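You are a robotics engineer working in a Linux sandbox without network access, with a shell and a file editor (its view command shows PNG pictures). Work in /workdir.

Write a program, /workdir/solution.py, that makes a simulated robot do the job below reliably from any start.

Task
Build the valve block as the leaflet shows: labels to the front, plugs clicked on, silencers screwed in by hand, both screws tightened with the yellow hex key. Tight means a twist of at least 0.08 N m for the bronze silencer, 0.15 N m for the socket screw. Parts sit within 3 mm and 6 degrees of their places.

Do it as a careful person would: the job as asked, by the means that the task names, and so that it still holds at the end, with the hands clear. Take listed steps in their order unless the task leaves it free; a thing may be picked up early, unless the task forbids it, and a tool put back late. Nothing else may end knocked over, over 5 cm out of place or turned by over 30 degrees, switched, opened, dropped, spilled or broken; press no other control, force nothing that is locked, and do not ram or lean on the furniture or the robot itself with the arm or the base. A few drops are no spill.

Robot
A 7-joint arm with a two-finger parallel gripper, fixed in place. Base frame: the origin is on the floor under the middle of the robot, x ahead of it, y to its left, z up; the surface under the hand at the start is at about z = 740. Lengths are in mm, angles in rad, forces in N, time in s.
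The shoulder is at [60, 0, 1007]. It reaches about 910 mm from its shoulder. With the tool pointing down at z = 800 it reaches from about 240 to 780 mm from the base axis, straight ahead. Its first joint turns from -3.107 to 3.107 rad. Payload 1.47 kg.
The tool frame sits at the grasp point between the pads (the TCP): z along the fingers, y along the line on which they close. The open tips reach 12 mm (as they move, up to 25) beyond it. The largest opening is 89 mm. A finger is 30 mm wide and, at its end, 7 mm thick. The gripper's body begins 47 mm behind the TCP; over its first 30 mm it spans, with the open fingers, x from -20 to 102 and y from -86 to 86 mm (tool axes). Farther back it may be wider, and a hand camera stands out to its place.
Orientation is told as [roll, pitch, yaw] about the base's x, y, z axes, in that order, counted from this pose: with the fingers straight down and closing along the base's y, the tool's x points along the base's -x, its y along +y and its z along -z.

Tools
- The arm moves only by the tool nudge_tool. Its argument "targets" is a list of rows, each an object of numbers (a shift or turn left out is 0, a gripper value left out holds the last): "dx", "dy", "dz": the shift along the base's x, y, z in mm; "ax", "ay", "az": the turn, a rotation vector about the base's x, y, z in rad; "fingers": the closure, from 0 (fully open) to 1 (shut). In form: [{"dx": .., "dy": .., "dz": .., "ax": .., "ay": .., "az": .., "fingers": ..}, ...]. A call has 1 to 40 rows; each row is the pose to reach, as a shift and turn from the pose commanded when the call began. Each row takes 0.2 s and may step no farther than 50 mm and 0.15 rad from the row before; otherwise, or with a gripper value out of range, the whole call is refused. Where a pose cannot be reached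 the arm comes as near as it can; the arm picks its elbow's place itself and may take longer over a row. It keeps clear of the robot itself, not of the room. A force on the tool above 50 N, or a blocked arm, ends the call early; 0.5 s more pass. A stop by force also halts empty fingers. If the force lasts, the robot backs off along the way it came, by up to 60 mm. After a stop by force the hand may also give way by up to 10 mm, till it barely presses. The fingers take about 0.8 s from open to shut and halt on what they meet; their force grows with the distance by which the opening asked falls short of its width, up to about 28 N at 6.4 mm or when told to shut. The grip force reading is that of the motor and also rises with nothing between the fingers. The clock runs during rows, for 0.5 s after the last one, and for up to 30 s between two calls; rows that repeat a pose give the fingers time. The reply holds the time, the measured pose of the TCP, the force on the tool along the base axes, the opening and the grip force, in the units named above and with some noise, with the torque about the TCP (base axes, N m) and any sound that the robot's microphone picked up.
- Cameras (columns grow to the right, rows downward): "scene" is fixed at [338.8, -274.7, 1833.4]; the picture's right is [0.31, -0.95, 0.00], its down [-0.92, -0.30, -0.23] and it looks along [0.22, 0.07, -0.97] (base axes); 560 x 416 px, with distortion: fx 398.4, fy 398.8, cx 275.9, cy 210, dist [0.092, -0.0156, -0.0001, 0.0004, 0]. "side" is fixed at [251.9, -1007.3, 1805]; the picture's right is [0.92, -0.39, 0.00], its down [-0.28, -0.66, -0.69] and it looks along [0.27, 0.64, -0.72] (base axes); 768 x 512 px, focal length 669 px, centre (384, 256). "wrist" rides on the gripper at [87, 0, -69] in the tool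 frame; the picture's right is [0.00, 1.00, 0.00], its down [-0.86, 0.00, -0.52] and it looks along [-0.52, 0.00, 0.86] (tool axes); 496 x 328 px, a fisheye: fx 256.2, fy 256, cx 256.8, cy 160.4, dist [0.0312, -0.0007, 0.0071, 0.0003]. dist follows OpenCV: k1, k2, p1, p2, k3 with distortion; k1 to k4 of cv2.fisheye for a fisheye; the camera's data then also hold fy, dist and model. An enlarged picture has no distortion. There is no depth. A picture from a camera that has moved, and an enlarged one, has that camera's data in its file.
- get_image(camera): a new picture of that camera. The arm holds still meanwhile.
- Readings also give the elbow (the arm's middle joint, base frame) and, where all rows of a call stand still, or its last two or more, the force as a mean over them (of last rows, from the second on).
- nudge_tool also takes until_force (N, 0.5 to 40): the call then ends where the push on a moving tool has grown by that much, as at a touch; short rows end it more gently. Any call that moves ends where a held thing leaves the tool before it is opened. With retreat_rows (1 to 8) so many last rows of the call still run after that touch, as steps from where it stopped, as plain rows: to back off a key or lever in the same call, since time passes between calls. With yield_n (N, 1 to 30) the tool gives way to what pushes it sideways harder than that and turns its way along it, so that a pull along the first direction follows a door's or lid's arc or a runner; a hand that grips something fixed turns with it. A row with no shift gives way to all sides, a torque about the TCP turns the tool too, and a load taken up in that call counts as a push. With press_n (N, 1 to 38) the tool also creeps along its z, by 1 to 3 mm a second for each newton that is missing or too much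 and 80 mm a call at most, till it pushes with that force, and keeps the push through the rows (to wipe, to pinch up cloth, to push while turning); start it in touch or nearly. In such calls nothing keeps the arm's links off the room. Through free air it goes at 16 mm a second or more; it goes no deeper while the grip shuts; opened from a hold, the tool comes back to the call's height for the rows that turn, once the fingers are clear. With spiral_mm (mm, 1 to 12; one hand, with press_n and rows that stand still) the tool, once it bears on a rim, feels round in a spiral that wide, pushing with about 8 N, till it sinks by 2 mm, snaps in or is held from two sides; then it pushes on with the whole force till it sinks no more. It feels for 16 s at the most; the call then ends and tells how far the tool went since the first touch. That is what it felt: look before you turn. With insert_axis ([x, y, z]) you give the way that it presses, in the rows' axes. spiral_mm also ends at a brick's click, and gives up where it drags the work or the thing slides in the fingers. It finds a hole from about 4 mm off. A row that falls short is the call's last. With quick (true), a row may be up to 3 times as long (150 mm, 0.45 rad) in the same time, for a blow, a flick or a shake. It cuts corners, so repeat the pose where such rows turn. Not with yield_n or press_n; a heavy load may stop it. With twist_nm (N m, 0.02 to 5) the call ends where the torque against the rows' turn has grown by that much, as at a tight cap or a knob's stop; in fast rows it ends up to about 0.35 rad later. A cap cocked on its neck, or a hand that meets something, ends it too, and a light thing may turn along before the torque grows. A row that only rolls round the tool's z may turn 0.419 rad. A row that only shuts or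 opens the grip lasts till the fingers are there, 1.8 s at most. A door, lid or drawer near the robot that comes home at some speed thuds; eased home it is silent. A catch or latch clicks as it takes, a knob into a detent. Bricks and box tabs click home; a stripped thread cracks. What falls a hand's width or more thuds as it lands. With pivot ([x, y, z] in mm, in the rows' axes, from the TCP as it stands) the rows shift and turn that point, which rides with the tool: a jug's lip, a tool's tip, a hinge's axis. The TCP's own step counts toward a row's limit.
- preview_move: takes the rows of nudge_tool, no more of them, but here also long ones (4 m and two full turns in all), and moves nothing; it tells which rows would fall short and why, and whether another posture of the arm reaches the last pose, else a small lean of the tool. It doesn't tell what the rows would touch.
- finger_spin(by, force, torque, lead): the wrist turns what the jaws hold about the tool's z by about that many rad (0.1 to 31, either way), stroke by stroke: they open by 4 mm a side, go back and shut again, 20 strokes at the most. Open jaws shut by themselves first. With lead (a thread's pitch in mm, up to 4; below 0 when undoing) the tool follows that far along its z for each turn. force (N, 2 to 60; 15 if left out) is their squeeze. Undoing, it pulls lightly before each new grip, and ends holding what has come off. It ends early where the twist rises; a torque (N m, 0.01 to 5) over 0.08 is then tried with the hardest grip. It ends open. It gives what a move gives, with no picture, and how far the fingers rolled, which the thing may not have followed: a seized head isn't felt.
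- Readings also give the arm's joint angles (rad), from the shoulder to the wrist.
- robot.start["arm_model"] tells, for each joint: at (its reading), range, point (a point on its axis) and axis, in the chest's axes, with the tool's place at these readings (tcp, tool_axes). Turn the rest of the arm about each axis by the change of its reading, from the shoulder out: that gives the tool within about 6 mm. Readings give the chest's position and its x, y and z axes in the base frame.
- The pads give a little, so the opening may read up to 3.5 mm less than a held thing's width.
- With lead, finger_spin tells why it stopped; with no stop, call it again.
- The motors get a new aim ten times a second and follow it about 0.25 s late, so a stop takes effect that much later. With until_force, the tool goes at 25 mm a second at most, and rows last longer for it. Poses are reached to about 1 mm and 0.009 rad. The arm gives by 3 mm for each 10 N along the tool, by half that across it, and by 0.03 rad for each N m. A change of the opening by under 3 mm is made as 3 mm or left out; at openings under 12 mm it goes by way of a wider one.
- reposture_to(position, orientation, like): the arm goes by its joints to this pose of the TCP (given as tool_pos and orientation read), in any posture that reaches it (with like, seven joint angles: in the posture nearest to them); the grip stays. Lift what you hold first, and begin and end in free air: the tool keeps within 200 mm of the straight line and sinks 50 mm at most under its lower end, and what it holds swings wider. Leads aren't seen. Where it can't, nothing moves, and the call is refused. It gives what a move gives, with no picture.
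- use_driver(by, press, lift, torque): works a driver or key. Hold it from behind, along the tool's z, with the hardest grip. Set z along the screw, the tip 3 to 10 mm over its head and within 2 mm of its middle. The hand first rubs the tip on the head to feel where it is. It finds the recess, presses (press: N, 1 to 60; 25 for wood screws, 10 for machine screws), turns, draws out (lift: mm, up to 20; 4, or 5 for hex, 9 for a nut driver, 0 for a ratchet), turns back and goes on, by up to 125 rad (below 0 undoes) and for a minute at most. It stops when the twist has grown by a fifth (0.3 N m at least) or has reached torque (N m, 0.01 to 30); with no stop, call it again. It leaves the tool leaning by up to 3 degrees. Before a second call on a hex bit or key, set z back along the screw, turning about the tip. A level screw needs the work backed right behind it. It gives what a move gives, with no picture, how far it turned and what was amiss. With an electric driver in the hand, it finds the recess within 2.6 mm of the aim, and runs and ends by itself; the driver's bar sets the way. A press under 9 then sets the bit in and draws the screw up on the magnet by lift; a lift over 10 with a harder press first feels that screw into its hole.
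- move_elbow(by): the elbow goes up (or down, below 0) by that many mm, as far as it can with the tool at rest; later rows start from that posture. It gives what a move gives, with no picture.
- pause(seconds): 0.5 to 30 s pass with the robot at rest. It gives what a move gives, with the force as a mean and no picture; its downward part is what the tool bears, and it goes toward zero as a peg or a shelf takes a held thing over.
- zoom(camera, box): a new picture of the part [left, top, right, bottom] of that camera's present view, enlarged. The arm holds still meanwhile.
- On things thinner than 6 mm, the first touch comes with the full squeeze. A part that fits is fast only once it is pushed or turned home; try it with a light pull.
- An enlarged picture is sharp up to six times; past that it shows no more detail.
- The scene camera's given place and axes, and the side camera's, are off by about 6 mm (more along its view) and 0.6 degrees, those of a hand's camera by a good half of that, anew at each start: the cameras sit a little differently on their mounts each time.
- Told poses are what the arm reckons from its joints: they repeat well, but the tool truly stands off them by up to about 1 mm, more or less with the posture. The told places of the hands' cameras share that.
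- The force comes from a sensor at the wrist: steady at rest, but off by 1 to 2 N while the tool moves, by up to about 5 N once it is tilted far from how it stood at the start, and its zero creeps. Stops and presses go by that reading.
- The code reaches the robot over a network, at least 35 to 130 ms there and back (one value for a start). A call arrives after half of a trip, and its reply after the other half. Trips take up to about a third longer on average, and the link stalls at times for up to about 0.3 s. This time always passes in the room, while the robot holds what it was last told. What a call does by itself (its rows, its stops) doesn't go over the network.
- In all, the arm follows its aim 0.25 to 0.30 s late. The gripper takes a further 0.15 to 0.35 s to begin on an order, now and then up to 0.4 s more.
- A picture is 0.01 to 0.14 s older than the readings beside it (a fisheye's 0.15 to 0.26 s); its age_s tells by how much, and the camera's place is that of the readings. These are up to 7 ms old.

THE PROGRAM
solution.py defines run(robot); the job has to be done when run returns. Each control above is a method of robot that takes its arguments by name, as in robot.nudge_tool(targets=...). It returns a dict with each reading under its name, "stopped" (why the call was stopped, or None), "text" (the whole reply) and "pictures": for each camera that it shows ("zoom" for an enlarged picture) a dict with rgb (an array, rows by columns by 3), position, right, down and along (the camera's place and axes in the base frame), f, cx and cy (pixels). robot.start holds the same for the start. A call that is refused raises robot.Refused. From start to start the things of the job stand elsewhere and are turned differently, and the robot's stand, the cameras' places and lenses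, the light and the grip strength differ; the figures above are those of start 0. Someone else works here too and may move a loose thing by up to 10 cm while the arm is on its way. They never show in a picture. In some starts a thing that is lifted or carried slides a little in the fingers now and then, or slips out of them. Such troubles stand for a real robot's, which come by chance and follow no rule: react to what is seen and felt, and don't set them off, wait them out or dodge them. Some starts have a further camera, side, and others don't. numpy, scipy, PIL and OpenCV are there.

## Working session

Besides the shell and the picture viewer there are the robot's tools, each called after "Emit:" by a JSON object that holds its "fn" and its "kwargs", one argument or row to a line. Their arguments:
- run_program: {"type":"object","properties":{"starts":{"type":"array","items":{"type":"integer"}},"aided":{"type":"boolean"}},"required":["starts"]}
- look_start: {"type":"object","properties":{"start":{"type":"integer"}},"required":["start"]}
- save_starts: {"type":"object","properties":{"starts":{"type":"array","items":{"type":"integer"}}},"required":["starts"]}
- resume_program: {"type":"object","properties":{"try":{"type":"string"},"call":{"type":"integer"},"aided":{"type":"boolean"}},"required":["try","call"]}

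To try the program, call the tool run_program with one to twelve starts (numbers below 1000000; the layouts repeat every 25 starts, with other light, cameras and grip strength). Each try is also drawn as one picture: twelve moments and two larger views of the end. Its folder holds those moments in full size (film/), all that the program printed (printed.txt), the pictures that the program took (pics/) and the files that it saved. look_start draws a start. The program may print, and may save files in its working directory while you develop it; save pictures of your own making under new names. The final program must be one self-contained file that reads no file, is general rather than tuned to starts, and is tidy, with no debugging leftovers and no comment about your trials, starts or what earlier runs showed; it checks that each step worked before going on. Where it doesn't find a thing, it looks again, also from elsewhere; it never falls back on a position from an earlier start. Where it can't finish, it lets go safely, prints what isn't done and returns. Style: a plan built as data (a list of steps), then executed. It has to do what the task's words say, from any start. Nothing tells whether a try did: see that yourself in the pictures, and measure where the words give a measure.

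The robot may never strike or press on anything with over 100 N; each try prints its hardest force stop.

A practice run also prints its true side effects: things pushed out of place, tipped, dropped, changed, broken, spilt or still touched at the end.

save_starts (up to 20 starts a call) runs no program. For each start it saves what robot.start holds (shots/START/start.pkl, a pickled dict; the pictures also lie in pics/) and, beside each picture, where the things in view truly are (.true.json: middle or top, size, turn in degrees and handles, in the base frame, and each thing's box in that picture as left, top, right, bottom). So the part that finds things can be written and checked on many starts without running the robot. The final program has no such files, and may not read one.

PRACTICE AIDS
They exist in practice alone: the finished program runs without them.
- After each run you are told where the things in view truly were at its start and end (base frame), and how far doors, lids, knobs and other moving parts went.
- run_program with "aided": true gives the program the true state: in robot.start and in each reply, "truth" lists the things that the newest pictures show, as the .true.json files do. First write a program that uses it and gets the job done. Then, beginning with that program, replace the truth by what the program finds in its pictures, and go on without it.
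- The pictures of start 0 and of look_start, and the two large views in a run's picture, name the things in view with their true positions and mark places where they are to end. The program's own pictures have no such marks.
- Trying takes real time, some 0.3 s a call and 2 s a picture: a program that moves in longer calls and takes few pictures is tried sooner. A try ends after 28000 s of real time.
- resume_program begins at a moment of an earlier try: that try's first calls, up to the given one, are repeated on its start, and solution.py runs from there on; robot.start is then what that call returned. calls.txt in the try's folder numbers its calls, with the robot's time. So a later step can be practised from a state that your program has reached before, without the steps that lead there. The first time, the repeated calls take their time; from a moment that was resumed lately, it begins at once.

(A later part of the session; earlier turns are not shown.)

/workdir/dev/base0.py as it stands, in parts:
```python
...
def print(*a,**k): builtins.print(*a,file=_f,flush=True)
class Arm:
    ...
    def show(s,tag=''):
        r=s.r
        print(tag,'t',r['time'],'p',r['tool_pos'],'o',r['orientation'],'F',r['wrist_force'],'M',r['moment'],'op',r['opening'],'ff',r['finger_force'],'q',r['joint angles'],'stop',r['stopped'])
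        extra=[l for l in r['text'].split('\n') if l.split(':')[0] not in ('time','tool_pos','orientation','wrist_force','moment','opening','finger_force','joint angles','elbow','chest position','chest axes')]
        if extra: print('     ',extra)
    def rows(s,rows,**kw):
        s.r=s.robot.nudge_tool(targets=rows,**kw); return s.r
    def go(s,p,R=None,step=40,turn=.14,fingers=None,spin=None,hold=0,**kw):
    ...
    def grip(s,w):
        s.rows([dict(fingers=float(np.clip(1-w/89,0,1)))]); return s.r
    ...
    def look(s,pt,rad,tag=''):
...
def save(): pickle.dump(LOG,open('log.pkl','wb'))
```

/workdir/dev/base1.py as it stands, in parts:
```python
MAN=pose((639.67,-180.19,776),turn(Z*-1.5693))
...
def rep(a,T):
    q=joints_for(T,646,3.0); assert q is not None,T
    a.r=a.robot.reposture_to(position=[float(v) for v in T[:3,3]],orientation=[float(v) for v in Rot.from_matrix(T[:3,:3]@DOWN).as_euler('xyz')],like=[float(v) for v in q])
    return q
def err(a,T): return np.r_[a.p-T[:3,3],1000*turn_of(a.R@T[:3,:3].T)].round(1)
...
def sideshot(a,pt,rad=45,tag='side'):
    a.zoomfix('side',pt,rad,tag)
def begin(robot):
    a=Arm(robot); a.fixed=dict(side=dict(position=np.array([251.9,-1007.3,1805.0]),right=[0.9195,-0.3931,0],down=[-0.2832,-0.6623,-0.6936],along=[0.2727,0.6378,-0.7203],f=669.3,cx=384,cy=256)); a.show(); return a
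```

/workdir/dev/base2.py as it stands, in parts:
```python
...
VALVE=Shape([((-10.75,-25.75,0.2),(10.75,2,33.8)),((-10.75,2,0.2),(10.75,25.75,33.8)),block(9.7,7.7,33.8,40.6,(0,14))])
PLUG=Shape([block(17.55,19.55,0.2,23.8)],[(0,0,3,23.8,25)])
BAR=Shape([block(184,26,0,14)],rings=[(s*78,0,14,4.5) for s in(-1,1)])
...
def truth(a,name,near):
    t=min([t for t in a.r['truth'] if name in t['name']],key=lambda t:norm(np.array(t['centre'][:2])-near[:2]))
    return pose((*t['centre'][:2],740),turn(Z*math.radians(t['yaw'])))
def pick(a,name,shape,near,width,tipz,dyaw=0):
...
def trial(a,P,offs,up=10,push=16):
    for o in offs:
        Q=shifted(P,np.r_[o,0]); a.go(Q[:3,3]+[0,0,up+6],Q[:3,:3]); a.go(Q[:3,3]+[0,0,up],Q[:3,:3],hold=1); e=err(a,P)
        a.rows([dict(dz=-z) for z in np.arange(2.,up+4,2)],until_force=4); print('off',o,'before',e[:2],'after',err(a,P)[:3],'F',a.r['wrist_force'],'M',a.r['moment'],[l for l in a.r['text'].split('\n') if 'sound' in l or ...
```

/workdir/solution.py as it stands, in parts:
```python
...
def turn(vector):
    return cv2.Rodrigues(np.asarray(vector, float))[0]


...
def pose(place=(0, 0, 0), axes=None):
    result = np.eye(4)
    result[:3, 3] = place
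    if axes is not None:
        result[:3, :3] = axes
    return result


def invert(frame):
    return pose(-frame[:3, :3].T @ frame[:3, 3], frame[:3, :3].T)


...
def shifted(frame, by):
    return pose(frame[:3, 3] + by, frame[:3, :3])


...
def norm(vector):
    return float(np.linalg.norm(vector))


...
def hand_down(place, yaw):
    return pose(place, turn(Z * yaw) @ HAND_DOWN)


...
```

```bash
cd /workdir && cat src/d_view.py dev/base0.py dev/base1.py dev/base2.py dev/e6.py; cat dev/show.sh dev/grid.py
```

```text
# ---------------------------------------------------------------- pictures

# Hue (degrees), its half width, and the least saturation of each paint, once the bench is taken for grey.
HUES = {'blue': (222, 28, 0.28), 'red': (0, 14, 0.38), 'orange': (26, 13, 0.33), 'yellow': (51, 13, 0.33),
        'brass': (38, 22, 0.28)}


def ramp(values, middle, width):
    return np.clip((values - middle) / width + 0.5, 0, 1)


class View:
    """An undistorted picture from the hand's camera, with the pose and opening that the hand had."""

    def __init__(self, picture, tool, opening, eye):
        self.rgb = picture['rgb']
        self.focal, self.centre = picture['f'], np.array([picture['cx'], picture['cy']])
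        self.size = np.array(self.rgb.shape[1::-1])
        self.tool, self.opening, self.eye = tool, opening, eye
        self.smooth = cv2.GaussianBlur(np.sqrt(self.rgb.astype(np.float32) + 8) * 16, (0, 0), 0.7)
        self.grain = float(np.median(np.linalg.norm(np.diff(self.smooth, axis=1), axis=2)))
        self.paints = {}

    @property
    def camera(self):
        return self.tool @ self.eye.mount

    def pixels(self, points):
        seen = carry(invert(self.camera), points)
        return seen[..., :2] / np.maximum(seen[..., 2:], 1.0) * self.focal + self.centre

    def holds(self, pixels, border=4):
        return ((pixels > border) & (pixels < self.size - 1 - border)).all(-1)

    def point_at(self, pixel, height):
        """Where the ray of this pixel meets the level plane at this height."""
        ray = self.camera[:3, :3] @ np.r_[(np.asarray(pixel) - self.centre) / self.focal, 1]
        return self.camera[:3, 3] + ray * (height - self.camera[2, 3]) / min(ray[2], -1e-3)

    def scale(self, point):
        """Millimetres per pixel at this point."""
        return max(carry(invert(self.camera), point)[2], 1.0) / self.focal

    def paint(self, name):
        """For each pixel, from 0 to 1, how much it looks like this paint."""
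        if not self.paints:
            colours = cv2.GaussianBlur(self.rgb.astype(np.float32), (0, 0), 0.8) / self.eye.cast
            hue, saturation, value = cv2.split(cv2.cvtColor(colours / 255, cv2.COLOR_RGB2HSV))
            for paint, (middle, half, least) in HUES.items():
                self.paints[paint] = (ramp(-np.abs(wrap(hue - middle, 360)), -half, 6) * ramp(saturation, least, 0.12)
                                      * ramp(value * saturation, 0.05, 0.03))
            plain = (saturation < 0.2) & (value > 0.2)
            bench = np.median(value[plain]) if plain.any() else 0.5
            self.paints['black'] = ramp(-value / bench, -0.62, 0.15) * ramp(-saturation, -0.45, 0.1)
            warmth = (colours[..., 0] - colours[..., 2]) / (colours[..., 0] + 20)
            self.paints['white'] = ramp(warmth, 0.055, 0.03) * ramp(-saturation, -0.28, 0.06) * ramp(value / bench, 0.7, 0.1)
        return self.paints[name]

    def outline_of(self, points):
        """The mask of the convex hull of these points."""
        mask = np.zeros(self.size[::-1], np.uint8)
        corners = np.clip(self.pixels(points), -4000, 4000)
        cv2.fillConvexPoly(mask, cv2.convexHull(np.round(corners * 4).astype(np.int32)), 1, shift=2)
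        return mask

    def edges_near(self, points, ways, reach):
        """For points on a model's edges: the picture's edge near each, the direction across it, and its strength."""
        pixels = self.pixels(points)
        along = self.pixels(points + 0.1 * ways) - pixels
        along /= np.linalg.norm(along, axis=1, keepdims=True) + 1e-12
        across = np.c_[-along[:, 1], along[:, 0]]
        steps = np.arange(-math.ceil(reach) - 1, math.ceil(reach) + 1.01, 0.5)
        profile = 0
        for side in (-1.5, 0, 1.5):
            grid = (pixels[:, None] + across[:, None] * steps[:, None] + along[:, None] * side).astype(np.float32)
            profile = profile + cv2.remap(self.smooth, grid[..., 0], grid[..., 1], cv2.INTER_LINEAR,
                                          borderMode=cv2.BORDER_REPLICATE) / 3
        slope, steps = np.linalg.norm(profile[:, 2:] - profile[:, :-2], axis=2), steps[1:-1]
        peak = (slope[:, 1:-1] > slope[:, :-2]) & (slope[:, 1:-1] >= slope[:, 2:])
        merit = np.where(peak, np.sqrt(slope[:, 1:-1]) * np.exp(-0.5 * (steps[1:-1] / (0.8 * reach)) ** 2), 0)
        rows, best = np.arange(len(points)), merit.argmax(1) + 1
        before, top, after = slope[rows, best - 1], slope[rows, best], slope[rows, best + 1]
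        offset = steps[best] + 0.25 * (before - after) / np.minimum(before - 2 * top + after, -1e-6)
        strength = np.where(merit.max(1) > 0, np.clip((top - 1.5 * self.grain - 0.5) / 6, 0, 1), 0)
        return np.where(strength > 0, offset, 0), across, strength


def visible_edges(shape, frame, view, screens):
    """The points on a shape's edges that a view should show, with the edges' directions, in the base frame."""
    eye = view.camera[:3, 3]
    spacing = max(3 * view.scale(carry(frame, shape.middle)), shape.radius / 120)
    points, ways = shape.edges(carry(invert(frame), eye), spacing)
    keep = ~shape.hides(points, carry(invert(frame), eye), -0.15)
    points, ways = carry(frame, points[keep]), ways[keep] @ frame[:3, :3].T
    keep = view.holds(view.pixels(points))
    for screen, place, grown in [*screens, (finger_screen(view.opening), view.tool, 0.5)]:
        if keep.any():
            keep[keep] = ~screen.hides(carry(invert(place), points[keep]), carry(invert(place), eye), grown)
    return points[keep], ways[keep]


def fit(shape, start, views, slack, basis=None, reach=3.0, screens=()):
    """Lays a shape's edges on those in the views, from a pose that is up to `reach` mm off.

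    `slack` is how far the pose may shift and turn in the axes of `basis` (level axes at its middle if left out).
    Gives the pose and the share of its edges that the pictures bear out.
    """
    basis = pose(carry(start, shape.middle)) if basis is None else basis
    change, firmness = np.zeros(6), np.diag(1 / np.square(slack))
    frame, support = start, 0.0
    for share in (1, 1, 0.7, 0.5, 0.3, 0.15, 0, 0):
        normal, right, borne, count = firmness.copy(), firmness @ -change, 0.0, 0
        for view in views:
            points, ways = visible_edges(shape, frame, view, screens)
            if len(points) < 8:
                continue
            scale = view.scale(points.mean(0))
            pixels_reach = max(reach * share / scale, 0.5 / scale, 2.0)
            offset, across, strength = view.edges_near(points, ways, pixels_reach)
            seen = carry(invert(view.camera), points)
            slant = -(across * seen[:, :2]).sum(1, keepdims=True) / seen[:, 2:]
            pull = np.c_[across, slant] * view.focal / seen[:, 2:] @ view.camera[:3, :3].T @ basis[:3, :3]
            arms = carry(invert(basis), points) - change[:3]
            rows = np.c_[pull, np.cross(arms, pull)]
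            weight = strength / (1 + (offset / (0.35 * pixels_reach)) ** 2)
            weight *= min(1, 60 / len(points)) / max(0.4, 0.15 / scale) ** 2
            normal += rows.T @ (rows * weight[:, None])
            right += rows.T @ (offset * weight)
            borne += (np.minimum(2 * strength, 1) * (np.abs(offset) < max(1.0, 0.3 / scale))).sum()
            count += len(points)
        change += np.linalg.solve(normal, right)
        frame, support = basis @ twist(change) @ invert(basis) @ start, borne / max(count, 1)
    return frame, support


def finger_screen(opening):
    """What the fingers and their links hide from the hand's camera, in the tool frame."""
    tip, boxes = tip_depth(opening), []
    for side in (-1, 1):
        for half, inner, outer, front, back in ((15, 0.6, 7, 0, 18), (15, 0.6, 14, 17, 45), (17, 2, 26, 36, 60),
                                                (17, 2, 55, 48, 90)):
            low, high = sorted((side * (opening / 2 + inner), side * (opening / 2 + outer)))
            boxes.append(((-half, low, tip - back), (half, high, tip - front)))
    return Shape(boxes)


import math, pickle, time
import numpy as np
import cv2
from scipy.spatial.transform import Rotation as Rot
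DOWN=np.diag([-1.,1.,-1.])
def rz(a): return Rot.from_rotvec([0,0,a]).as_matrix()
def ry(a): return Rot.from_rotvec([0,a,0]).as_matrix()
def rx(a): return Rot.from_rotvec([a,0,0]).as_matrix()
LOG=[]
import builtins
_f=open("log.txt","w")
def print(*a,**k): builtins.print(*a,file=_f,flush=True)
class Arm:
    def __init__(s,robot):
        s.robot=robot; s.r=robot.start
        s.wr=dict(f=256.2,fy=256.,cx=256.8,cy=160.4,dist=[0.0312,-0.0007,0.0071,0.0003])
    @property
    def p(s): return np.array(s.r['tool_pos'])
    @property
    def R(s): return Rot.from_euler('xyz',s.r['orientation']).as_matrix()@DOWN
    @property
    def q(s): return np.array(s.r['joint angles'])
    def show(s,tag=''):
        r=s.r
        print(tag,'t',r['time'],'p',r['tool_pos'],'o',r['orientation'],'F',r['wrist_force'],'M',r['moment'],'op',r['opening'],'ff',r['finger_force'],'q',r['joint angles'],'stop',r['stopped'])
        extra=[l for l in r['text'].split('\n') if l.split(':')[0] not in ('time','tool_pos','orientation','wrist_force','moment','opening','finger_force','joint angles','elbow','chest position','chest axes')]
        if extra: print('     ',extra)
    def rows(s,rows,**kw):
        s.r=s.robot.nudge_tool(targets=rows,**kw); return s.r
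    def go(s,p,R=None,step=40,turn=.14,fingers=None,spin=None,hold=0,**kw):
        d=np.array(p,float)-s.p
        if R is None: R=s.R
        pre=rz(spin) if spin else np.eye(3)
        w=Rot.from_matrix(R@(pre@s.R).T).as_rotvec()
        n=max(1,int(np.ceil(max(np.linalg.norm(d)/step,(np.linalg.norm(w)+abs(spin or 0))/turn))))
        ts=np.arange(1,n+1)/n
        t0=0
        for c in range(0,n,20):
            rows=[]
            M0=Rot.from_rotvec(w*t0)*Rot.from_rotvec([0,0,(spin or 0)*t0])
            for t in ts[c:c+20]:
                M=Rot.from_rotvec(w*t)*Rot.from_rotvec([0,0,(spin or 0)*t])
                a=(M*M0.inv()).as_rotvec(); dd=d*(t-t0)
                row=dict(dx=dd[0],dy=dd[1],dz=dd[2],ax=a[0],ay=a[1],az=a[2])
                if fingers is not None: row['fingers']=fingers
                rows.append({k:float(v) for k,v in row.items()})
            t0=ts[c:c+20][-1]
            if t0==1: rows+= [rows[-1]]*hold
            s.rows(rows,**kw)
            if s.r['stopped']: break
        return s.r
    def to(s,p,yaw,tilt=0,**kw):
        R=rz(yaw)@ry(tilt)@DOWN
        x=-s.R[:,0]; y=s.R[:,1]; cur=math.atan2(-y[0],y[1])
        az0=math.atan2(s.p[1],s.p[0]-60); az1=math.atan2(p[1],p[0]-60)
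        q7=s.q[6]
        want=(az1-math.pi-yaw+math.pi)%(2*math.pi)-math.pi
        spin=-(want-q7)+(az1-az0)
        spin=(yaw-cur)+2*math.pi*round((spin-(yaw-cur))/(2*math.pi))
        return s.go(p,R,spin=spin,**kw)
    def grip(s,w):
        s.rows([dict(fingers=float(np.clip(1-w/89,0,1)))]); return s.r
    def cam(s):
        R=s.R; pos=s.p+R@[87,0,-69]
        a=np.array([-.5158,0,.8567]); d=np.array([-.8567,0,-.5158])
        return pos,R@np.array([[0,1,0],d,a]).T
    def look(s,pt,rad,tag=''):
        pos,C=s.cam(); v=C.T@(np.array(pt)-pos)
        th=math.atan2(math.hypot(v[0],v[1]),v[2]); k=s.wr['dist']
        td=th*(1+k[0]*th**2+k[1]*th**4+k[2]*th**6)
        u=np.array([256.8,160.4])+256*td*v[:2]/max(1e-9,math.hypot(v[0],v[1]))
        h=256*rad/np.linalg.norm(v)
        box=[max(0,u[0]-h),max(0,u[1]-h),min(496,u[0]+h),min(328,u[1]+h)]
        r=s.robot.zoom(camera='wrist',box=[int(round(b)) for b in box])
        LOG.append(dict(tag=tag,pic=r['pictures']['zoom'],p=s.p,R=s.R,q=s.q,opening=s.r['opening'],box=box))
        return r
    def snap(s,tag=''):
        r=s.robot.get_image(camera='wrist')
        LOG.append(dict(tag=tag,pic=r['pictures']['wrist'],p=s.p,R=s.R,q=s.q,opening=s.r['opening']))
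        return r
    def zoomfix(s,camera,pt,rad,tag=''):
        c=s.fixed[camera]; C=np.array([c['right'],c['down'],c['along']]); v=C@(np.array(pt)-c['position'])
        u=np.array([c['cx'],c['cy']])+c['f']*v[:2]/v[2]; h=c['f']*rad/v[2]
        r=s.robot.zoom(camera=camera,box=[int(round(b)) for b in (u[0]-h*1.35,u[1]-h,u[0]+h*1.35,u[1]+h)])
        LOG.append(dict(tag=tag,pic=r['pictures']['zoom'],p=s.p,R=s.R,q=s.q,opening=s.r['opening']))
        return r
def save(): pickle.dump(LOG,open('log.pkl','wb'))
MAN=pose((639.67,-180.19,776),turn(Z*-1.5693))
def T_of(a): return pose(a.p,a.R)
def rep(a,T):
    q=joints_for(T,646,3.0); assert q is not None,T
    a.r=a.robot.reposture_to(position=[float(v) for v in T[:3,3]],orientation=[float(v) for v in Rot.from_matrix(T[:3,:3]@DOWN).as_euler('xyz')],like=[float(v) for v in q])
    return q
def err(a,T): return np.r_[a.p-T[:3,3],1000*turn_of(a.R@T[:3,:3].T)].round(1)
def fine(a,T,n=2):
    for i in range(n):
        a.go(T[:3,3],T[:3,:3],hold=1); print('   err',err(a,T))
def sideshot(a,pt,rad=45,tag='side'):
    a.zoomfix('side',pt,rad,tag)
def begin(robot):
    a=Arm(robot); a.fixed=dict(side=dict(position=np.array([251.9,-1007.3,1805.0]),right=[0.9195,-0.3931,0],down=[-0.2832,-0.6623,-0.6936],along=[0.2727,0.6378,-0.7203],f=669.3,cx=384,cy=256)); a.show(); return a
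class Eye: pass
EYE=Eye(); EYE.mount=twist(np.array([86.1404,-3.2006,-65.0843,-0.4224,-0.4336,1.5315])); EYE.cast=np.array([.95,.94,1.09],np.float32)
VALVE=Shape([((-10.75,-25.75,0.2),(10.75,2,33.8)),((-10.75,2,0.2),(10.75,25.75,33.8)),block(9.7,7.7,33.8,40.6,(0,14))])
PLUG=Shape([block(17.55,19.55,0.2,23.8)],[(0,0,3,23.8,25)])
BAR=Shape([block(184,26,0,14)],rings=[(s*78,0,14,4.5) for s in(-1,1)])
BLANK=Shape([block(21.5,51.5,0.2,33.8)])
def see(a,pt,rad,tag=''):
    r=a.look(pt,rad,tag); return View(r['pictures']['zoom'],T_of(a),a.r['opening'],EYE)
def truth(a,name,near):
    t=min([t for t in a.r['truth'] if name in t['name']],key=lambda t:norm(np.array(t['centre'][:2])-near[:2]))
    return pose((*t['centre'][:2],740),turn(Z*math.radians(t['yaw'])))
def pick(a,name,shape,near,width,tipz,dyaw=0):
    rep(a,hand_down((near[0],near[1],860),near[2]+dyaw)); a.grip(width+14)
    for k in range(3):
        a.r=a.look((near[0],near[1],750),100); V=truth(a,name,near)
        G=V@hand_down((0,0,tipz+tip_depth(width)),dyaw)
        a.go(G[:3,3]+[0,0,45],G[:3,:3],hold=1)
        v=see(a,carry(V,shape.middle),shape.radius*1.3); V,s=fit(shape,V,[v],[2,2,.3,.002,.002,.05]); print('fit',V[:3,3].round(2),s)
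        G=hand_down(V[:3,3]+[0,0,tipz+tip_depth(width)],heading(V[:3,0])+dyaw)
        a.go(G[:3,3],G[:3,:3],step=5,until_force=4,hold=1)
        if not a.r['stopped']:
            a.r=a.look((near[0],near[1],750),100)
            if norm(truth(a,name,near)[:2,3]-V[:2,3])<3: break
        a.go(a.p+[0,0,70]); print('moved')
    a.grip(0); a.show('gripped'); H=invert(T_of(a))@V
    a.go(a.p+[0,0,90],hold=1)
    v=see(a,carry(T_of(a)@H,shape.middle),shape.radius*1.3,'held'); W,s=fit(shape,T_of(a)@H,[v],[2,.5,2,.005,.05,.005],basis=T_of(a)@pose((0,0,15)))
    print('in hand',twist_of(invert(T_of(a))@W@invert(H)).round(3),s)
    return invert(T_of(a))@W
def trial(a,P,offs,up=10,push=16):
    for o in offs:
        Q=shifted(P,np.r_[o,0]); a.go(Q[:3,3]+[0,0,up+6],Q[:3,:3]); a.go(Q[:3,3]+[0,0,up],Q[:3,:3],hold=1); e=err(a,P)
        a.rows([dict(dz=-z) for z in np.arange(2.,up+4,2)],until_force=4); print('off',o,'before',e[:2],'after',err(a,P)[:3],'F',a.r['wrist_force'],'M',a.r['moment'],[l for l in a.r['text'].split('\n') if 'sound' in l or 'heard' in l or 'click' in l])
def run(robot):
    a=begin(robot); np.set_printoptions(suppress=True)
    H=pick(a,'valve',VALVE,np.array([658,73,-1.3]),52,10)
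    S=MAN@pose((-48,0,0)); P=S@invert(H)
    rep(a,shifted(P,(0,0,70)))
    trial(a,P,[(0,0),(1,0),(-1,0),(0,1),(0,-1),(2,0),(-2,0),(0,2),(0,-2),(0,0)])
    a.go(a.p+[0,0,-10],step=1,until_force=20); a.show('push'); print(err(a,P))
    a.rows([dict(dz=float(z)) for z in range(1,14)]); a.show('pull'); print(err(a,P))
    a.go(P[:3,3]+[0,0,-2],step=1,until_force=10); a.show('push')
    a.grip(62); a.go(a.p+[0,0,70])
    H=pick(a,'plug',PLUG,np.array([645,9,-1.7]),20,6)
    S=MAN@pose((-48,14,34)); P=S@invert(H)
    rep(a,shifted(P,(0,0,50)))
    trial(a,P,[(2,0),(-2,0),(0,2),(0,-2),(1,0),(-1,0),(0,1),(0,-1),(0,0)])
    for i in range(8):
        a.rows([dict(dz=-1.),dict(dz=-2.),dict(dz=-2.)]); a.show('push'); print(err(a,P))
        if a.r['wrist_force'][2]>22: break
    a.look(S[:3,3]+[0,0,12],30,'down')
    a.rows([dict(dz=float(z)) for z in range(1,14)]); a.show('pull'); print(err(a,P))
    save()
#!/bin/bash
# show.sh run : compact log
sed -e "s/, \"joints allow a turn[^\"]*\"//; s/\[\"joints allow a turn[^\"]*\"\]//" /workdir/runs/$1*/log.txt -e "s|; the commanded pose now lies.*got||; s| q \[[^]]*\]||" | grep -v '^ *$' | cut -c1-${2:-420}
import sys
from PIL import Image
import numpy as np, cv2
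# grid.py out cols scale files...
out,cols,scale=sys.argv[1],int(sys.argv[2]),float(sys.argv[3])
ims=[]
for f in sys.argv[4:]:
    im=np.array(Image.open(f).convert('RGB'))
    im=cv2.resize(im,None,fx=scale,fy=scale,interpolation=cv2.INTER_CUBIC if scale>1 else cv2.INTER_AREA)
    cv2.putText(im,f.split('/')[-1][:-4],(3,12),0,0.45,(0,255,0),1)
    ims.append(im)
h=max(i.shape[0] for i in ims); w=max(i.shape[1] for i in ims)
rows=(len(ims)+cols-1)//cols
G=np.zeros((rows*h,cols*w,3),np.uint8)
for k,i in enumerate(ims):
    r,c=divmod(k,cols); G[r*h:r*h+i.shape[0],c*w:c*w+i.shape[1]]=i
Image.fromarray(G).save(out)
```

```bash
cd /workdir && python - <<'E'
s=open('dev/base2.py').read()
s=s.replace("""def truth(a,name,near):
    t=min([t for t in a.r['truth'] if""","""def truth(r,name,near):
    t=min([t for t in r['truth'] if""")
s=s.replace("a.r=a.look((near[0],near[1],750),100); V=truth(a,name,near)","V=truth(a.look((near[0],near[1],750),100),name,near)")
s=s.replace("""            a.r=a.look((near[0],near[1],750),100)
            if norm(truth(a,name,near)[:2,3]""","""            if norm(truth(a.look((near[0],near[1],750),100),name,near)[:2,3]""")
open('dev/base2.py','w').write(s)
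E
cat shots/0/pics/*scene*.true.json | head -c 3000; echo; cat src/[abcd]_*.py dev/base0.py dev/base1.py dev/base2.py dev/e6.py > solution.py
```

```text
{"time_s": 0.0, "things": [{"name": "air valve", "centre": [752.0, 191.0, 760.0], "size": [22.0, 52.0, 41.0], "yaw": -117.0, "tilt": 0, "foot_top_z": [740.0, 781.0], "box": [155, 108, 176, 129]}, {"name": "air valve", "centre": [770.0, 118.0, 760.0], "size": [22.0, 52.0, 41.0], "yaw": -109.0, "tilt": 0, "foot_top_z": [740.0, 781.0], "box": [182, 109, 201, 131]}, {"name": "air valve", "centre": [658.0, 73.0, 760.0], "size": [22.0, 52.0, 41.0], "yaw": -76.0, "tilt": 0, "foot_top_z": [740.0, 781.0], "box": [186, 148, 198, 170]}, {"name": "blanking block", "centre": [676.0, 314.0, 757.0], "size": [22.0, 52.0, 34.0], "yaw": 173.0, "tilt": 0, "foot_top_z": [740.0, 774.0], "box": [104, 119, 128, 137]}, {"name": "clamp bar", "centre": [390.0, -218.0, 747.0], "size": [184.0, 26.0, 14.0], "yaw": 39.0, "tilt": 0, "foot_top_z": [740.0, 754.0], "box": [243, 248, 275, 317]}, {"name": "indicator plug", "centre": [536.0, 89.0, 749.0], "size": [18.0, 20.0, 26.0], "yaw": 167.0, "tilt": 90, "foot_top_z": [740.0, 758.0], "box": [166, 191, 178, 203]}, {"name": "indicator plug", "centre": [698.0, 125.0, 753.0], "size": [18.0, 20.0, 26.0], "yaw": -64.0, "tilt": 0, "foot_top_z": [740.0, 766.0], "box": [176, 137, 185, 147]}, {"name": "indicator plug", "centre": [645.0, 10.0, 753.0], "size": [18.0, 20.0, 26.0], "yaw": -99.0, "tilt": 0, "foot_top_z": [740.0, 766.0], "box": [208, 165, 217, 176]}, {"name": "bronze silencer", "centre": [554.0, -422.0, 778.0], "size": [20.0, 20.0, 39.0], "yaw": -101.0, "tilt": 0, "foot_top_z": [759.0, 798.0], "box": [346, 242, 355, 250]}, {"name": "socket screw", "centre": [538.0, -505.0, 761.0], "size": [13.0, 13.0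, 25.0], "yaw": -101.0, "tilt": 0, "foot_top_z": [749.0, 774.0], "box": [376, 259, 382, 265]}, {"name": "bronze silencer", "centre": [546.0, -463.0, 778.0], "size": [20.0, 20.0, 39.0], "yaw": -101.0, "tilt": 0, "foot_top_z": [759.0, 798.0], "box": [360, 250, 370, 258]}, {"name": "socket screw", "centre": [531.0, -546.0, 761.0], "size": [13.0, 13.0, 25.0], "yaw": -101.0, "tilt": 0, "foot_top_z": [749.0, 774.0], "box": [391, 267, 396, 273]}]}
```

Emit:
{"fn": "run_program", "kwargs": {
  "starts": [0],
  "aided": true
}}

```text
start 0: the program ran to its end; ended at 116 s after 94 calls; force stops 0; side effects: vb plug2 is still touched; picture: runs/011_start0/film.png
truly, at the start (base frame, mm): air valve middle [752.0, 191.0, 760.0], turned -117.0 degrees; air valve middle [770.0, 118.0, 760.0], turned -109.0 degrees; air valve middle [658.0, 73.0, 760.0], turned -76.0 degrees; blanking block middle [676.0, 314.0, 757.0], turned 173.0 degrees; clamp bar middle [390.0, -218.0, 747.0], turned 39.0 degrees; indicator plug middle [536.0, 89.0, 749.0], turned 167.0 degrees; indicator plug middle [698.0, 125.0, 753.0], turned -64.0 degrees; indicator plug middle [645.0, 10.0, 753.0], turned -99.0 degrees; bronze silencer middle [554.0, -422.0, 778.0], turned -101.0 degrees; socket screw middle [538.0, -505.0, 761.0], turned -101.0 degrees; bronze silencer middle [546.0, -463.0, 778.0], turned -101.0 degrees; socket screw middle [531.0, -546.0, 761.0], turned -101.0 degrees
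truly, at the end (base frame, mm): air valve middle [752.0, 191.0, 760.0], turned -117.0 degrees; air valve middle [770.0, 118.0, 760.0], turned -109.0 degrees; air valve middle [641.0, -132.0, 797.0], turned -90.0 degrees; blanking block middle [676.0, 314.0, 757.0], turned 173.0 degrees; clamp bar middle [390.0, -218.0, 747.0], turned 39.0 degrees; indicator plug middle [536.0, 89.0, 749.0], turned 167.0 degrees; indicator plug middle [698.0, 125.0, 753.0], turned -64.0 degrees; indicator plug middle [655.0, -132.0, 823.0], turned -90.0 degrees; bronze silencer middle [554.0, -422.0, 778.0], turned -101.0 degrees; socket screw middle [538.0, -505.0, 761.0], turned -101.0 degrees; bronze silencer middle [546.0, -463.0, 778.0], turned -101.0 degrees; socket screw middle [531.0, -546.0, 761.0], turned -101.0 degrees; leaflet middle [899.0, -251.0, 873.0], turned -87.0 degrees; t-handle hex key middle [711.0, -446.0, 801.0], turned -59.0 degrees; key holder middle [711.0, -446.0, 766.0], turned -59.0 degrees; parts holder middle [542.0, -484.0, 753.0], turned -101.0 degrees
```

```bash
cd /workdir && dev/show.sh 011; ls runs/011_start0/pics
```

```text
 t 0.0 p [455.1, 84.0, 1031.2] o [0.0, 0.0, 0.0] F [0.0, 0.0, 0.0] M [0.0, 0.0, 0.0] op 88.8 ff 0.0 stop None
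fit [657.33  72.82 739.57] 0.93528694
gripped t 9.6 p [657.0, 73.0, 772.5] o [0.003, 0.0, -1.33] F [-0.3, 0.2, 0.3] M [-0.03, -0.03, 0.0] op 52.0 ff 27.8 stop None
      ['mean force: [-0.15, 0.09, 0.29]']
in hand [-0.826 -0.301 -0.372  0.001  0.015 -0.008] 0.92299837
off (0, 0) before [ 0.3 -0.3] after [ 0.5 -0.3 -0. ] F [-0.1, -0.2, 0.4] M [0.04, -0.04, -0.01] []
off (1, 0) before [ 0.9 -0.7] after [ 0.6 -0.7  6.6] F [-1.3, 0.3, -0.7] M [-0.06, -0.01, 0.0] []
off (-1, 0) before [-0.7  0.2] after [-0.1  0.2  0.3] F [0.5, -0.1, 1.5] M [0.02, 0.07, 0.0] []
off (0, 1) before [0.3 0.2] after [0.6 0.1 0.1] F [-0.1, -0.2, 0.2] M [0.0, 0.01, 0.0] []
off (0, -1) before [-0.1 -0.8] after [ 0.4 -0.8  0.4] F [-0.1, 0.0, 0.2] M [0.0, 0.0, 0.0] []
off (2, 0) before [2.3 0. ] after [ 2.7 -0.1  7.9] F [0.0, 0.1, 0.4] M [0.0, 0.0, 0.0] []
off (-2, 0) before [-2.2  0.8] after [-1.2  0.7  7.6] F [1.1, 0.0, -0.1] M [-0.02, -0.04, 0.0] []
off (0, 2) before [-0.3  1.9] after [0.1 1.6 8.2] F [-0.1, -0.1, 0.2] M [0.01, -0.02, 0.0] []
off (0, -2) before [-0.  -2.1] after [ 0.6 -2.3  8. ] F [-0.1, 0.0, 0.3] M [0.01, 0.01, 0.0] []
off (0, 0) before [-0.  -0.4] after [0.5 0.  0.3] F [-0.5, 0.1, 2.7] M [0.03, 0.11, -0.01] []
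push t 51.2 p [640.1, -131.3, 808.3] o [0.005, -0.023, -1.576] F [-8.8, 1.0, 18.7] M [0.07, 0.38, 0.04] op 52.0 ff 27.7 stop None
[ 0.5 -0.2 -0.2 -8.4 -0.4 -0.8]
pull t 54.5 p [639.6, -130.9, 810.2] o [0.007, -0.023, -1.578] F [0.1, -0.3, -0.9] M [-0.02, 0.03, 0.01] op 52.0 ff 28.0 stop None
[-0.   0.2  1.7 -8.4 -2.4 -2.8]
push t 55.9 p [639.9, -131.0, 808.3] o [0.005, -0.023, -1.578] F [-1.1, 0.2, 3.8] M [-0.02, 0.12, -0.01] op 52.0 ff 27.6 stop None
fit [645.22   9.34 739.94] 0.9937304
gripped t 68.1 p [644.6, 9.4, 770.9] o [0.004, 0.004, -1.728] F [-0.2, -0.3, 0.2] M [0.04, -0.03, 0.0] op 20.0 ff 27.9 stop None
      ['mean force: [-0.07, -0.12, 0.12]']
in hand [-0.942 -0.586 -0.38  -0.001  0.017 -0.001] 0.99486583
off (2, 0) before [ 1.3 -0.9] after [ 1.5 -1.   7.2] F [0.1, 0.4, 0.3] M [-0.02, 0.04, 0.0] []
off (-2, 0) before [-2.   0.5] after [-1.6  0.4  7. ] F [-0.1, 0.1, 0.5] M [-0.02, -0.01, 0.0] []
off (0, 2) before [-0.1  2. ] after [0.2 1.9 7.2] F [-0.2, 0.1, 0.5] M [-0.01, 0.0, 0.01] []
off (0, -2) before [ 0.1 -1.9] after [ 0.4 -3.   7.4] F [-0.3, 0.2, 0.7] M [-0.02, 0.01, 0.0] []
off (1, 0) before [ 0.9 -0.4] after [ 1.2 -0.2  6.6] F [0.0, -0.1, 0.4] M [0.03, 0.0, 0.0] []
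off (-1, 0) before [-0.7  0.3] after [-0.4 -0.1  1.6] F [-0.5, 0.2, 1.1] M [-0.01, -0.04, 0.01] []
off (0, 1) before [ 0.3 -0. ] after [1.4 0.5 7.3] F [-0.4, -0.4, 0.6] M [0.05, -0.06, 0.01] []
off (0, -1) before [ 0.3 -0.9] after [ 0.5 -1.   6.4] F [-0.1, -0.1, 0.1] M [0.01, -0.01, 0.0] []
off (0, 0) before [ 0.1 -0.5] after [ 0.4 -0.4  1.5] F [-0.4, 0.2, 0.6] M [-0.03, -0.03, 0.01] []
push t 104.3 p [654.3, -131.8, 842.0] o [0.004, -0.014, -1.565] F [-1.5, 0.3, 3.9] M [0.01, 0.01, 0.0] op 20.0 ff 28.2 stop None
[ 0.7 -0.5  1.4 -0.5 -1.1  2.1]
push t 105.5 p [654.5, -131.8, 842.0] o [0.007, -0.014, -1.566] F [-0.7, -0.2, 5.5] M [-0.01, 0.0, 0.0] op 20.0 ff 27.7 stop None
[ 0.9 -0.5  1.4 -0.5 -4.1  1.1]
push t 106.7 p [654.4, -131.8, 841.8] o [0.005, -0.015, -1.567] F [-4.1, 0.0, 9.4] M [0.02, 0.08, -0.01] op 20.0 ff 27.6 stop None
[ 0.8 -0.5  1.2 -1.5 -2.1  0.1]
push t 107.9 p [654.3, -131.8, 841.8] o [0.007, -0.015, -1.567] F [-4.1, 0.4, 11.7] M [0.04, 0.11, -0.01] op 20.0 ff 27.7 stop None
[ 0.7 -0.5  1.2 -1.5 -4.1  0.1]
push t 109.1 p [654.5, -131.8, 841.7] o [0.006, -0.016, -1.567] F [-7.4, 0.8, 15.7] M [0.02, 0.21, -0.01] op 20.0 ff 28.1 stop None
[ 0.9 -0.5  1.1 -2.5 -3.1  0.1]
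push t 110.3 p [654.4, -131.9, 841.7] o [0.007, -0.016, -1.567] F [-7.5, 1.4, 17.9] M [0.0, 0.24, -0.01] op 20.0 ff 27.3 stop None
[ 0.8 -0.6  1.1 -2.5 -4.1  0.1]
push t 111.5 p [654.3, -131.8, 841.0] o [0.005, -0.012, -1.567] F [-8.9, 1.6, 19.9] M [0.13, 0.3, 0.0] op 20.0 ff 27.8 stop None
      ["joints allow a turn about the tool's z of: [5.411, -1.745]", 'heard: snap']
[ 0.7 -0.5  0.4  1.5 -2.1  0.1]
push t 112.7 p [654.5, -131.9, 841.0] o [0.002, -0.012, -1.567] F [-12.6, 2.9, 24.0] M [0.1, 0.42, -0.02] op 20.0 ff 28.1 stop None
[ 0.9 -0.6  0.4  1.5  0.9  0. ]
pull t 116.0 p [654.3, -131.8, 841.0] o [0.003, -0.012, -1.567] F [-1.6, 0.5, 4.2] M [0.04, 0.06, -0.02] op 20.0 ff 27.8 stop None
[ 0.7 -0.5  0.4  1.5 -0.1  0.1]
000_scene.json
000_scene.png
000_side.json
000_side.png
000_wrist.json
000_wrist.png
003_zoom.json
003_zoom.png
005_zoom.json
005_zoom.png
008_zoom.json
008_zoom.png
011_zoom.json
011_zoom.png
060_zoom.json
060_zoom.png
062_zoom.json
062_zoom.png
064_zoom.json
064_zoom.png
068_zoom.json
068_zoom.png
113_zoom.json
113_zoom.png
```

```bash
cd /workdir && python dev/grid.py view/a.png 3 1 runs/011_start0/pics/{003,005,008,011,062,068,113}_zoom.png
```

```text
(no output)
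```

View /workdir/view/a.png

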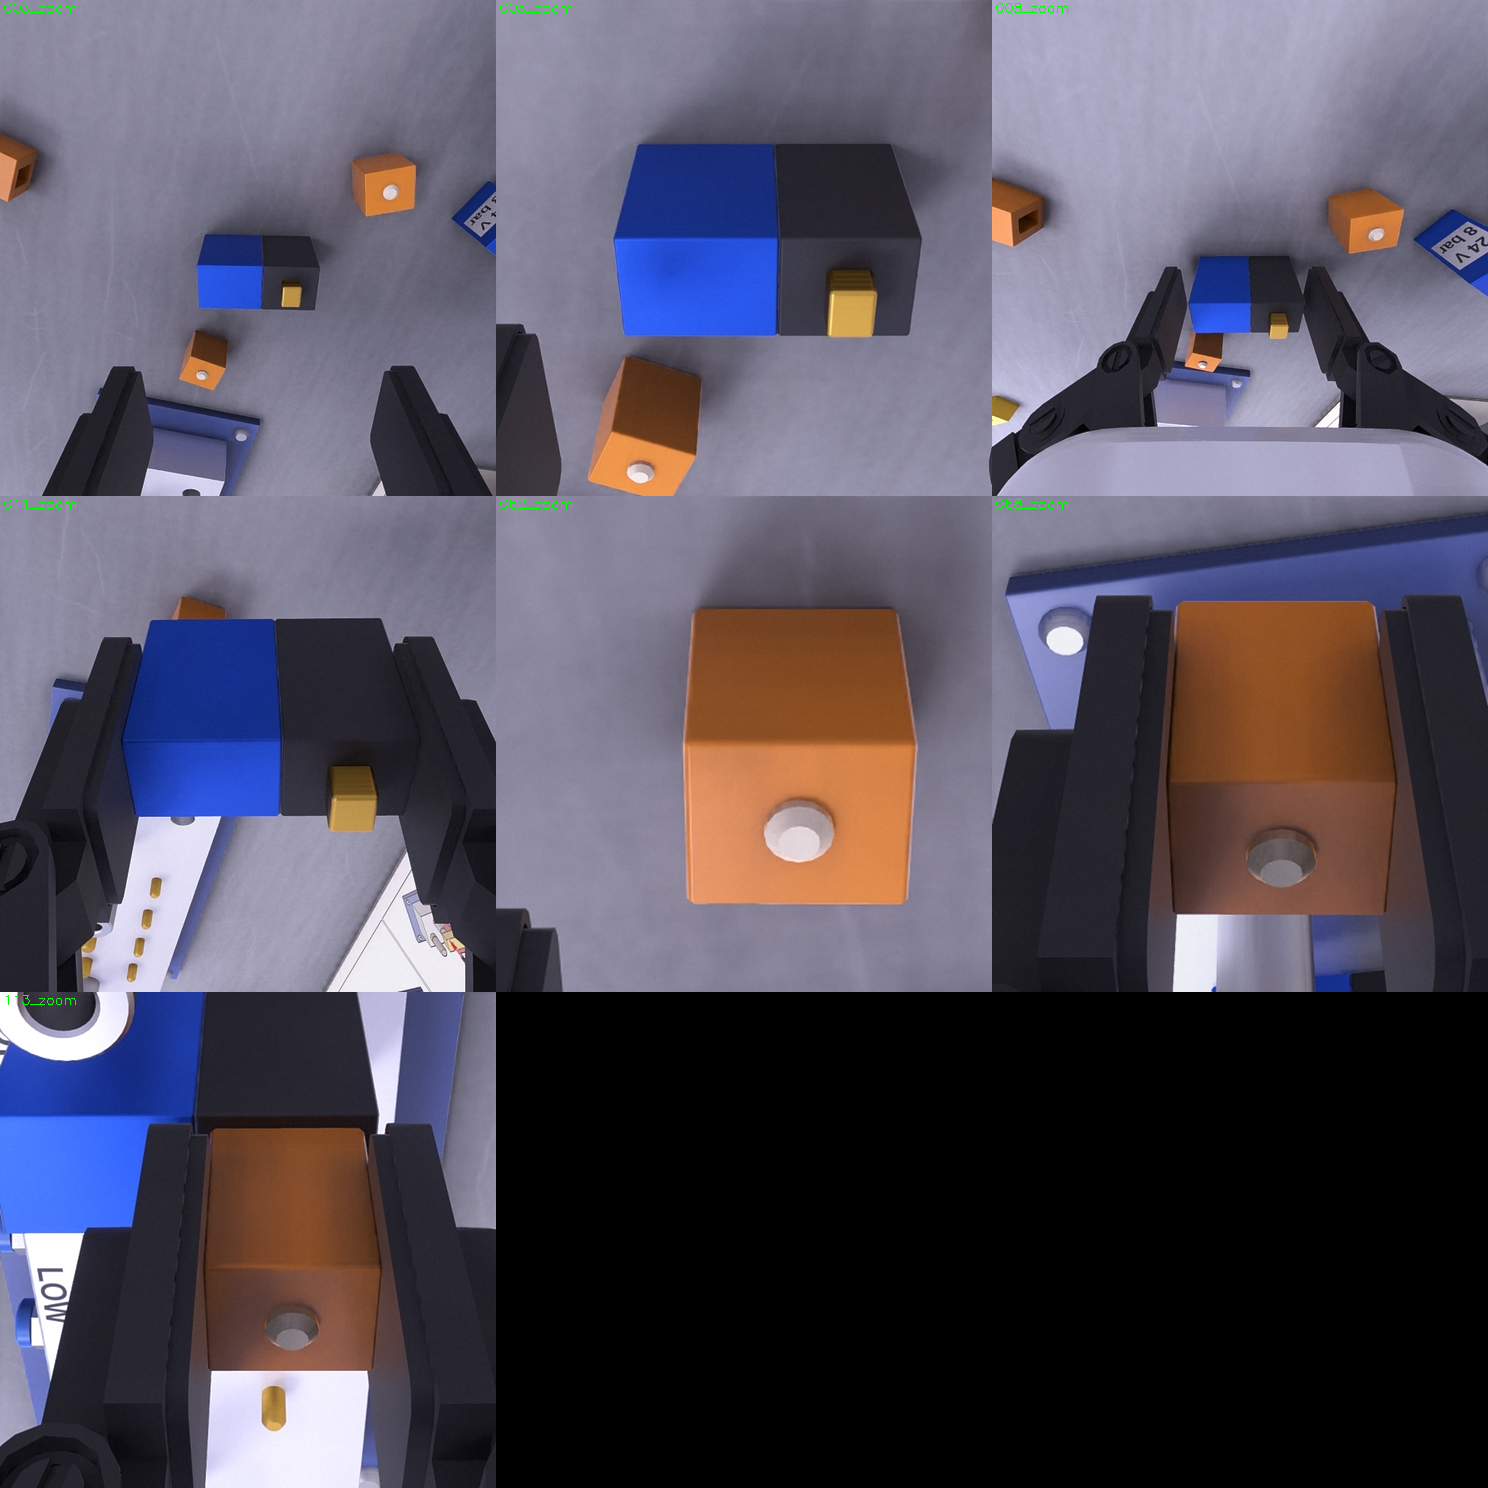

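```bash
cd /workdir
cat > dev/e7.py <<'E'
def spiral(a,P,offs,up=10,press=10,mm=3):
    for o in offs:
        Q=shifted(P,np.r_[o,0]); a.go(Q[:3,3]+[0,0,up+6],Q[:3,:3]); a.go(Q[:3,3]+[0,0,up],Q[:3,:3],hold=1); e=err(a,P)
        t=a.r['time']
        a.rows([dict(dz=0.)]*2,press_n=press,spiral_mm=mm); a.show('spiral'); print('off',o,'before',e[:2],'after',err(a,P),'dt',a.r['time']-t)
        a.rows([dict(dz=0.)]*2); a.show('rest'); print(err(a,P))
def run(robot):
    a=begin(robot); np.set_printoptions(suppress=True)
    H=pick(a,'valve',VALVE,np.array([658,73,-1.3]),52,10)
    S=MAN@pose((-48,0,0)); P=S@invert(H)
    rep(a,shifted(P,(0,0,70)))
    spiral(a,P,[(2,0),(0,2),(-1.5,-1.5),(0,0)])
    a.grip(62); a.go(a.p+[0,0,70])
    H=pick(a,'plug',PLUG,np.array([645,9,-1.7]),20,6)
    S=MAN@pose((-48,14,34),turn(Z*math.pi)); P=S@invert(H)
    rep(a,shifted(P,(0,0,50)))
    spiral(a,P,[(2,0),(0,2),(-1.5,-1.5),(0,0)])
    spiral(a,P,[(1.5,0)],press=28)
    a.look(S[:3,3]+[0,0,12],30,'down')
    a.grip(30); a.go(a.p+[0,0,70])
    H=pick(a,'bar',BAR,np.array([390,-218,0.68]),26,3,shift=44)
    S=MAN@pose((0,-12,34)); P=S@invert(H)
    rep(a,shifted(P,(0,0,70)))
    a.look(S[:3,3]+[0,0,70],120,'bar')
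    trial(a,P,[(2,0),(-2,0),(0,2),(0,-2),(1,0),(-1,0),(0,1),(0,-1),(0,0)],up=8)
    a.look(S[:3,3]+[0,0,10],120,'bar'); sideshot(a,S[:3,3],120)
    a.grip(34); a.go(a.p+[0,0,70])
    save()
E
python - <<'E'
s=open('dev/base2.py').read()
s=s.replace("tipz,dyaw=0):","tipz,dyaw=0,shift=0):")
s=s.replace("G=V@hand_down((0,0,tipz","G=V@hand_down((shift,0,tipz")
s=s.replace("G=hand_down(V[:3,3]+[0,0,tipz","G=hand_down(V[:3,3]+shift*V[:3,0]+[0,0,tipz")
s=s.replace("[2,.5,2,.005,.05,.005]","[2,.5,2,.003,.004,.003]")
open('dev/base2.py','w').write(s)
E
cat src/[abcd]_*.py dev/base0.py dev/base1.py dev/base2.py dev/e7.py > solution.py
```

```text
(no output)
```

Emit:
{"fn": "run_program", "kwargs": {
  "starts": [0],
  "aided": true
}}

```text
start 0: the program ran to its end; ended at 202 s after 112 calls; force stops 0; side effects: none; picture: runs/012_start0/film.png
truly, at the start (base frame, mm): air valve middle [752.0, 191.0, 760.0], turned -117.0 degrees; air valve middle [770.0, 118.0, 760.0], turned -109.0 degrees; air valve middle [658.0, 73.0, 760.0], turned -76.0 degrees; blanking block middle [676.0, 314.0, 757.0], turned 173.0 degrees; clamp bar middle [390.0, -218.0, 747.0], turned 39.0 degrees; indicator plug middle [536.0, 89.0, 749.0], turned 167.0 degrees; indicator plug middle [698.0, 125.0, 753.0], turned -64.0 degrees; indicator plug middle [645.0, 10.0, 753.0], turned -99.0 degrees; bronze silencer middle [554.0, -422.0, 778.0], turned -101.0 degrees; socket screw middle [538.0, -505.0, 761.0], turned -101.0 degrees; bronze silencer middle [546.0, -463.0, 778.0], turned -101.0 degrees; socket screw middle [531.0, -546.0, 761.0], turned -101.0 degrees
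truly, at the end (base frame, mm): air valve middle [752.0, 191.0, 760.0], turned -117.0 degrees; air valve middle [770.0, 118.0, 760.0], turned -109.0 degrees; air valve middle [641.0, -131.0, 796.0], turned -89.0 degrees; blanking block middle [676.0, 314.0, 757.0], turned 173.0 degrees; clamp bar middle [628.0, -179.0, 817.0], turned -90.0 degrees; indicator plug middle [536.0, 89.0, 749.0], turned 167.0 degrees; indicator plug middle [698.0, 125.0, 753.0], turned -64.0 degrees; indicator plug middle [655.0, -131.0, 823.0], turned 91.0 degrees; bronze silencer middle [554.0, -422.0, 778.0], turned -101.0 degrees; socket screw middle [538.0, -505.0, 761.0], turned -101.0 degrees; bronze silencer middle [546.0, -463.0, 778.0], turned -101.0 degrees; socket screw middle [531.0, -546.0, 761.0], turned -101.0 degrees; t-handle hex key middle [711.0, -446.0, 801.0], turned -59.0 degrees; leaflet middle [899.0, -251.0, 873.0], turned -87.0 degrees; key holder middle [711.0, -446.0, 766.0], turned -59.0 degrees; parts holder middle [542.0, -484.0, 753.0], turned -101.0 degrees
```

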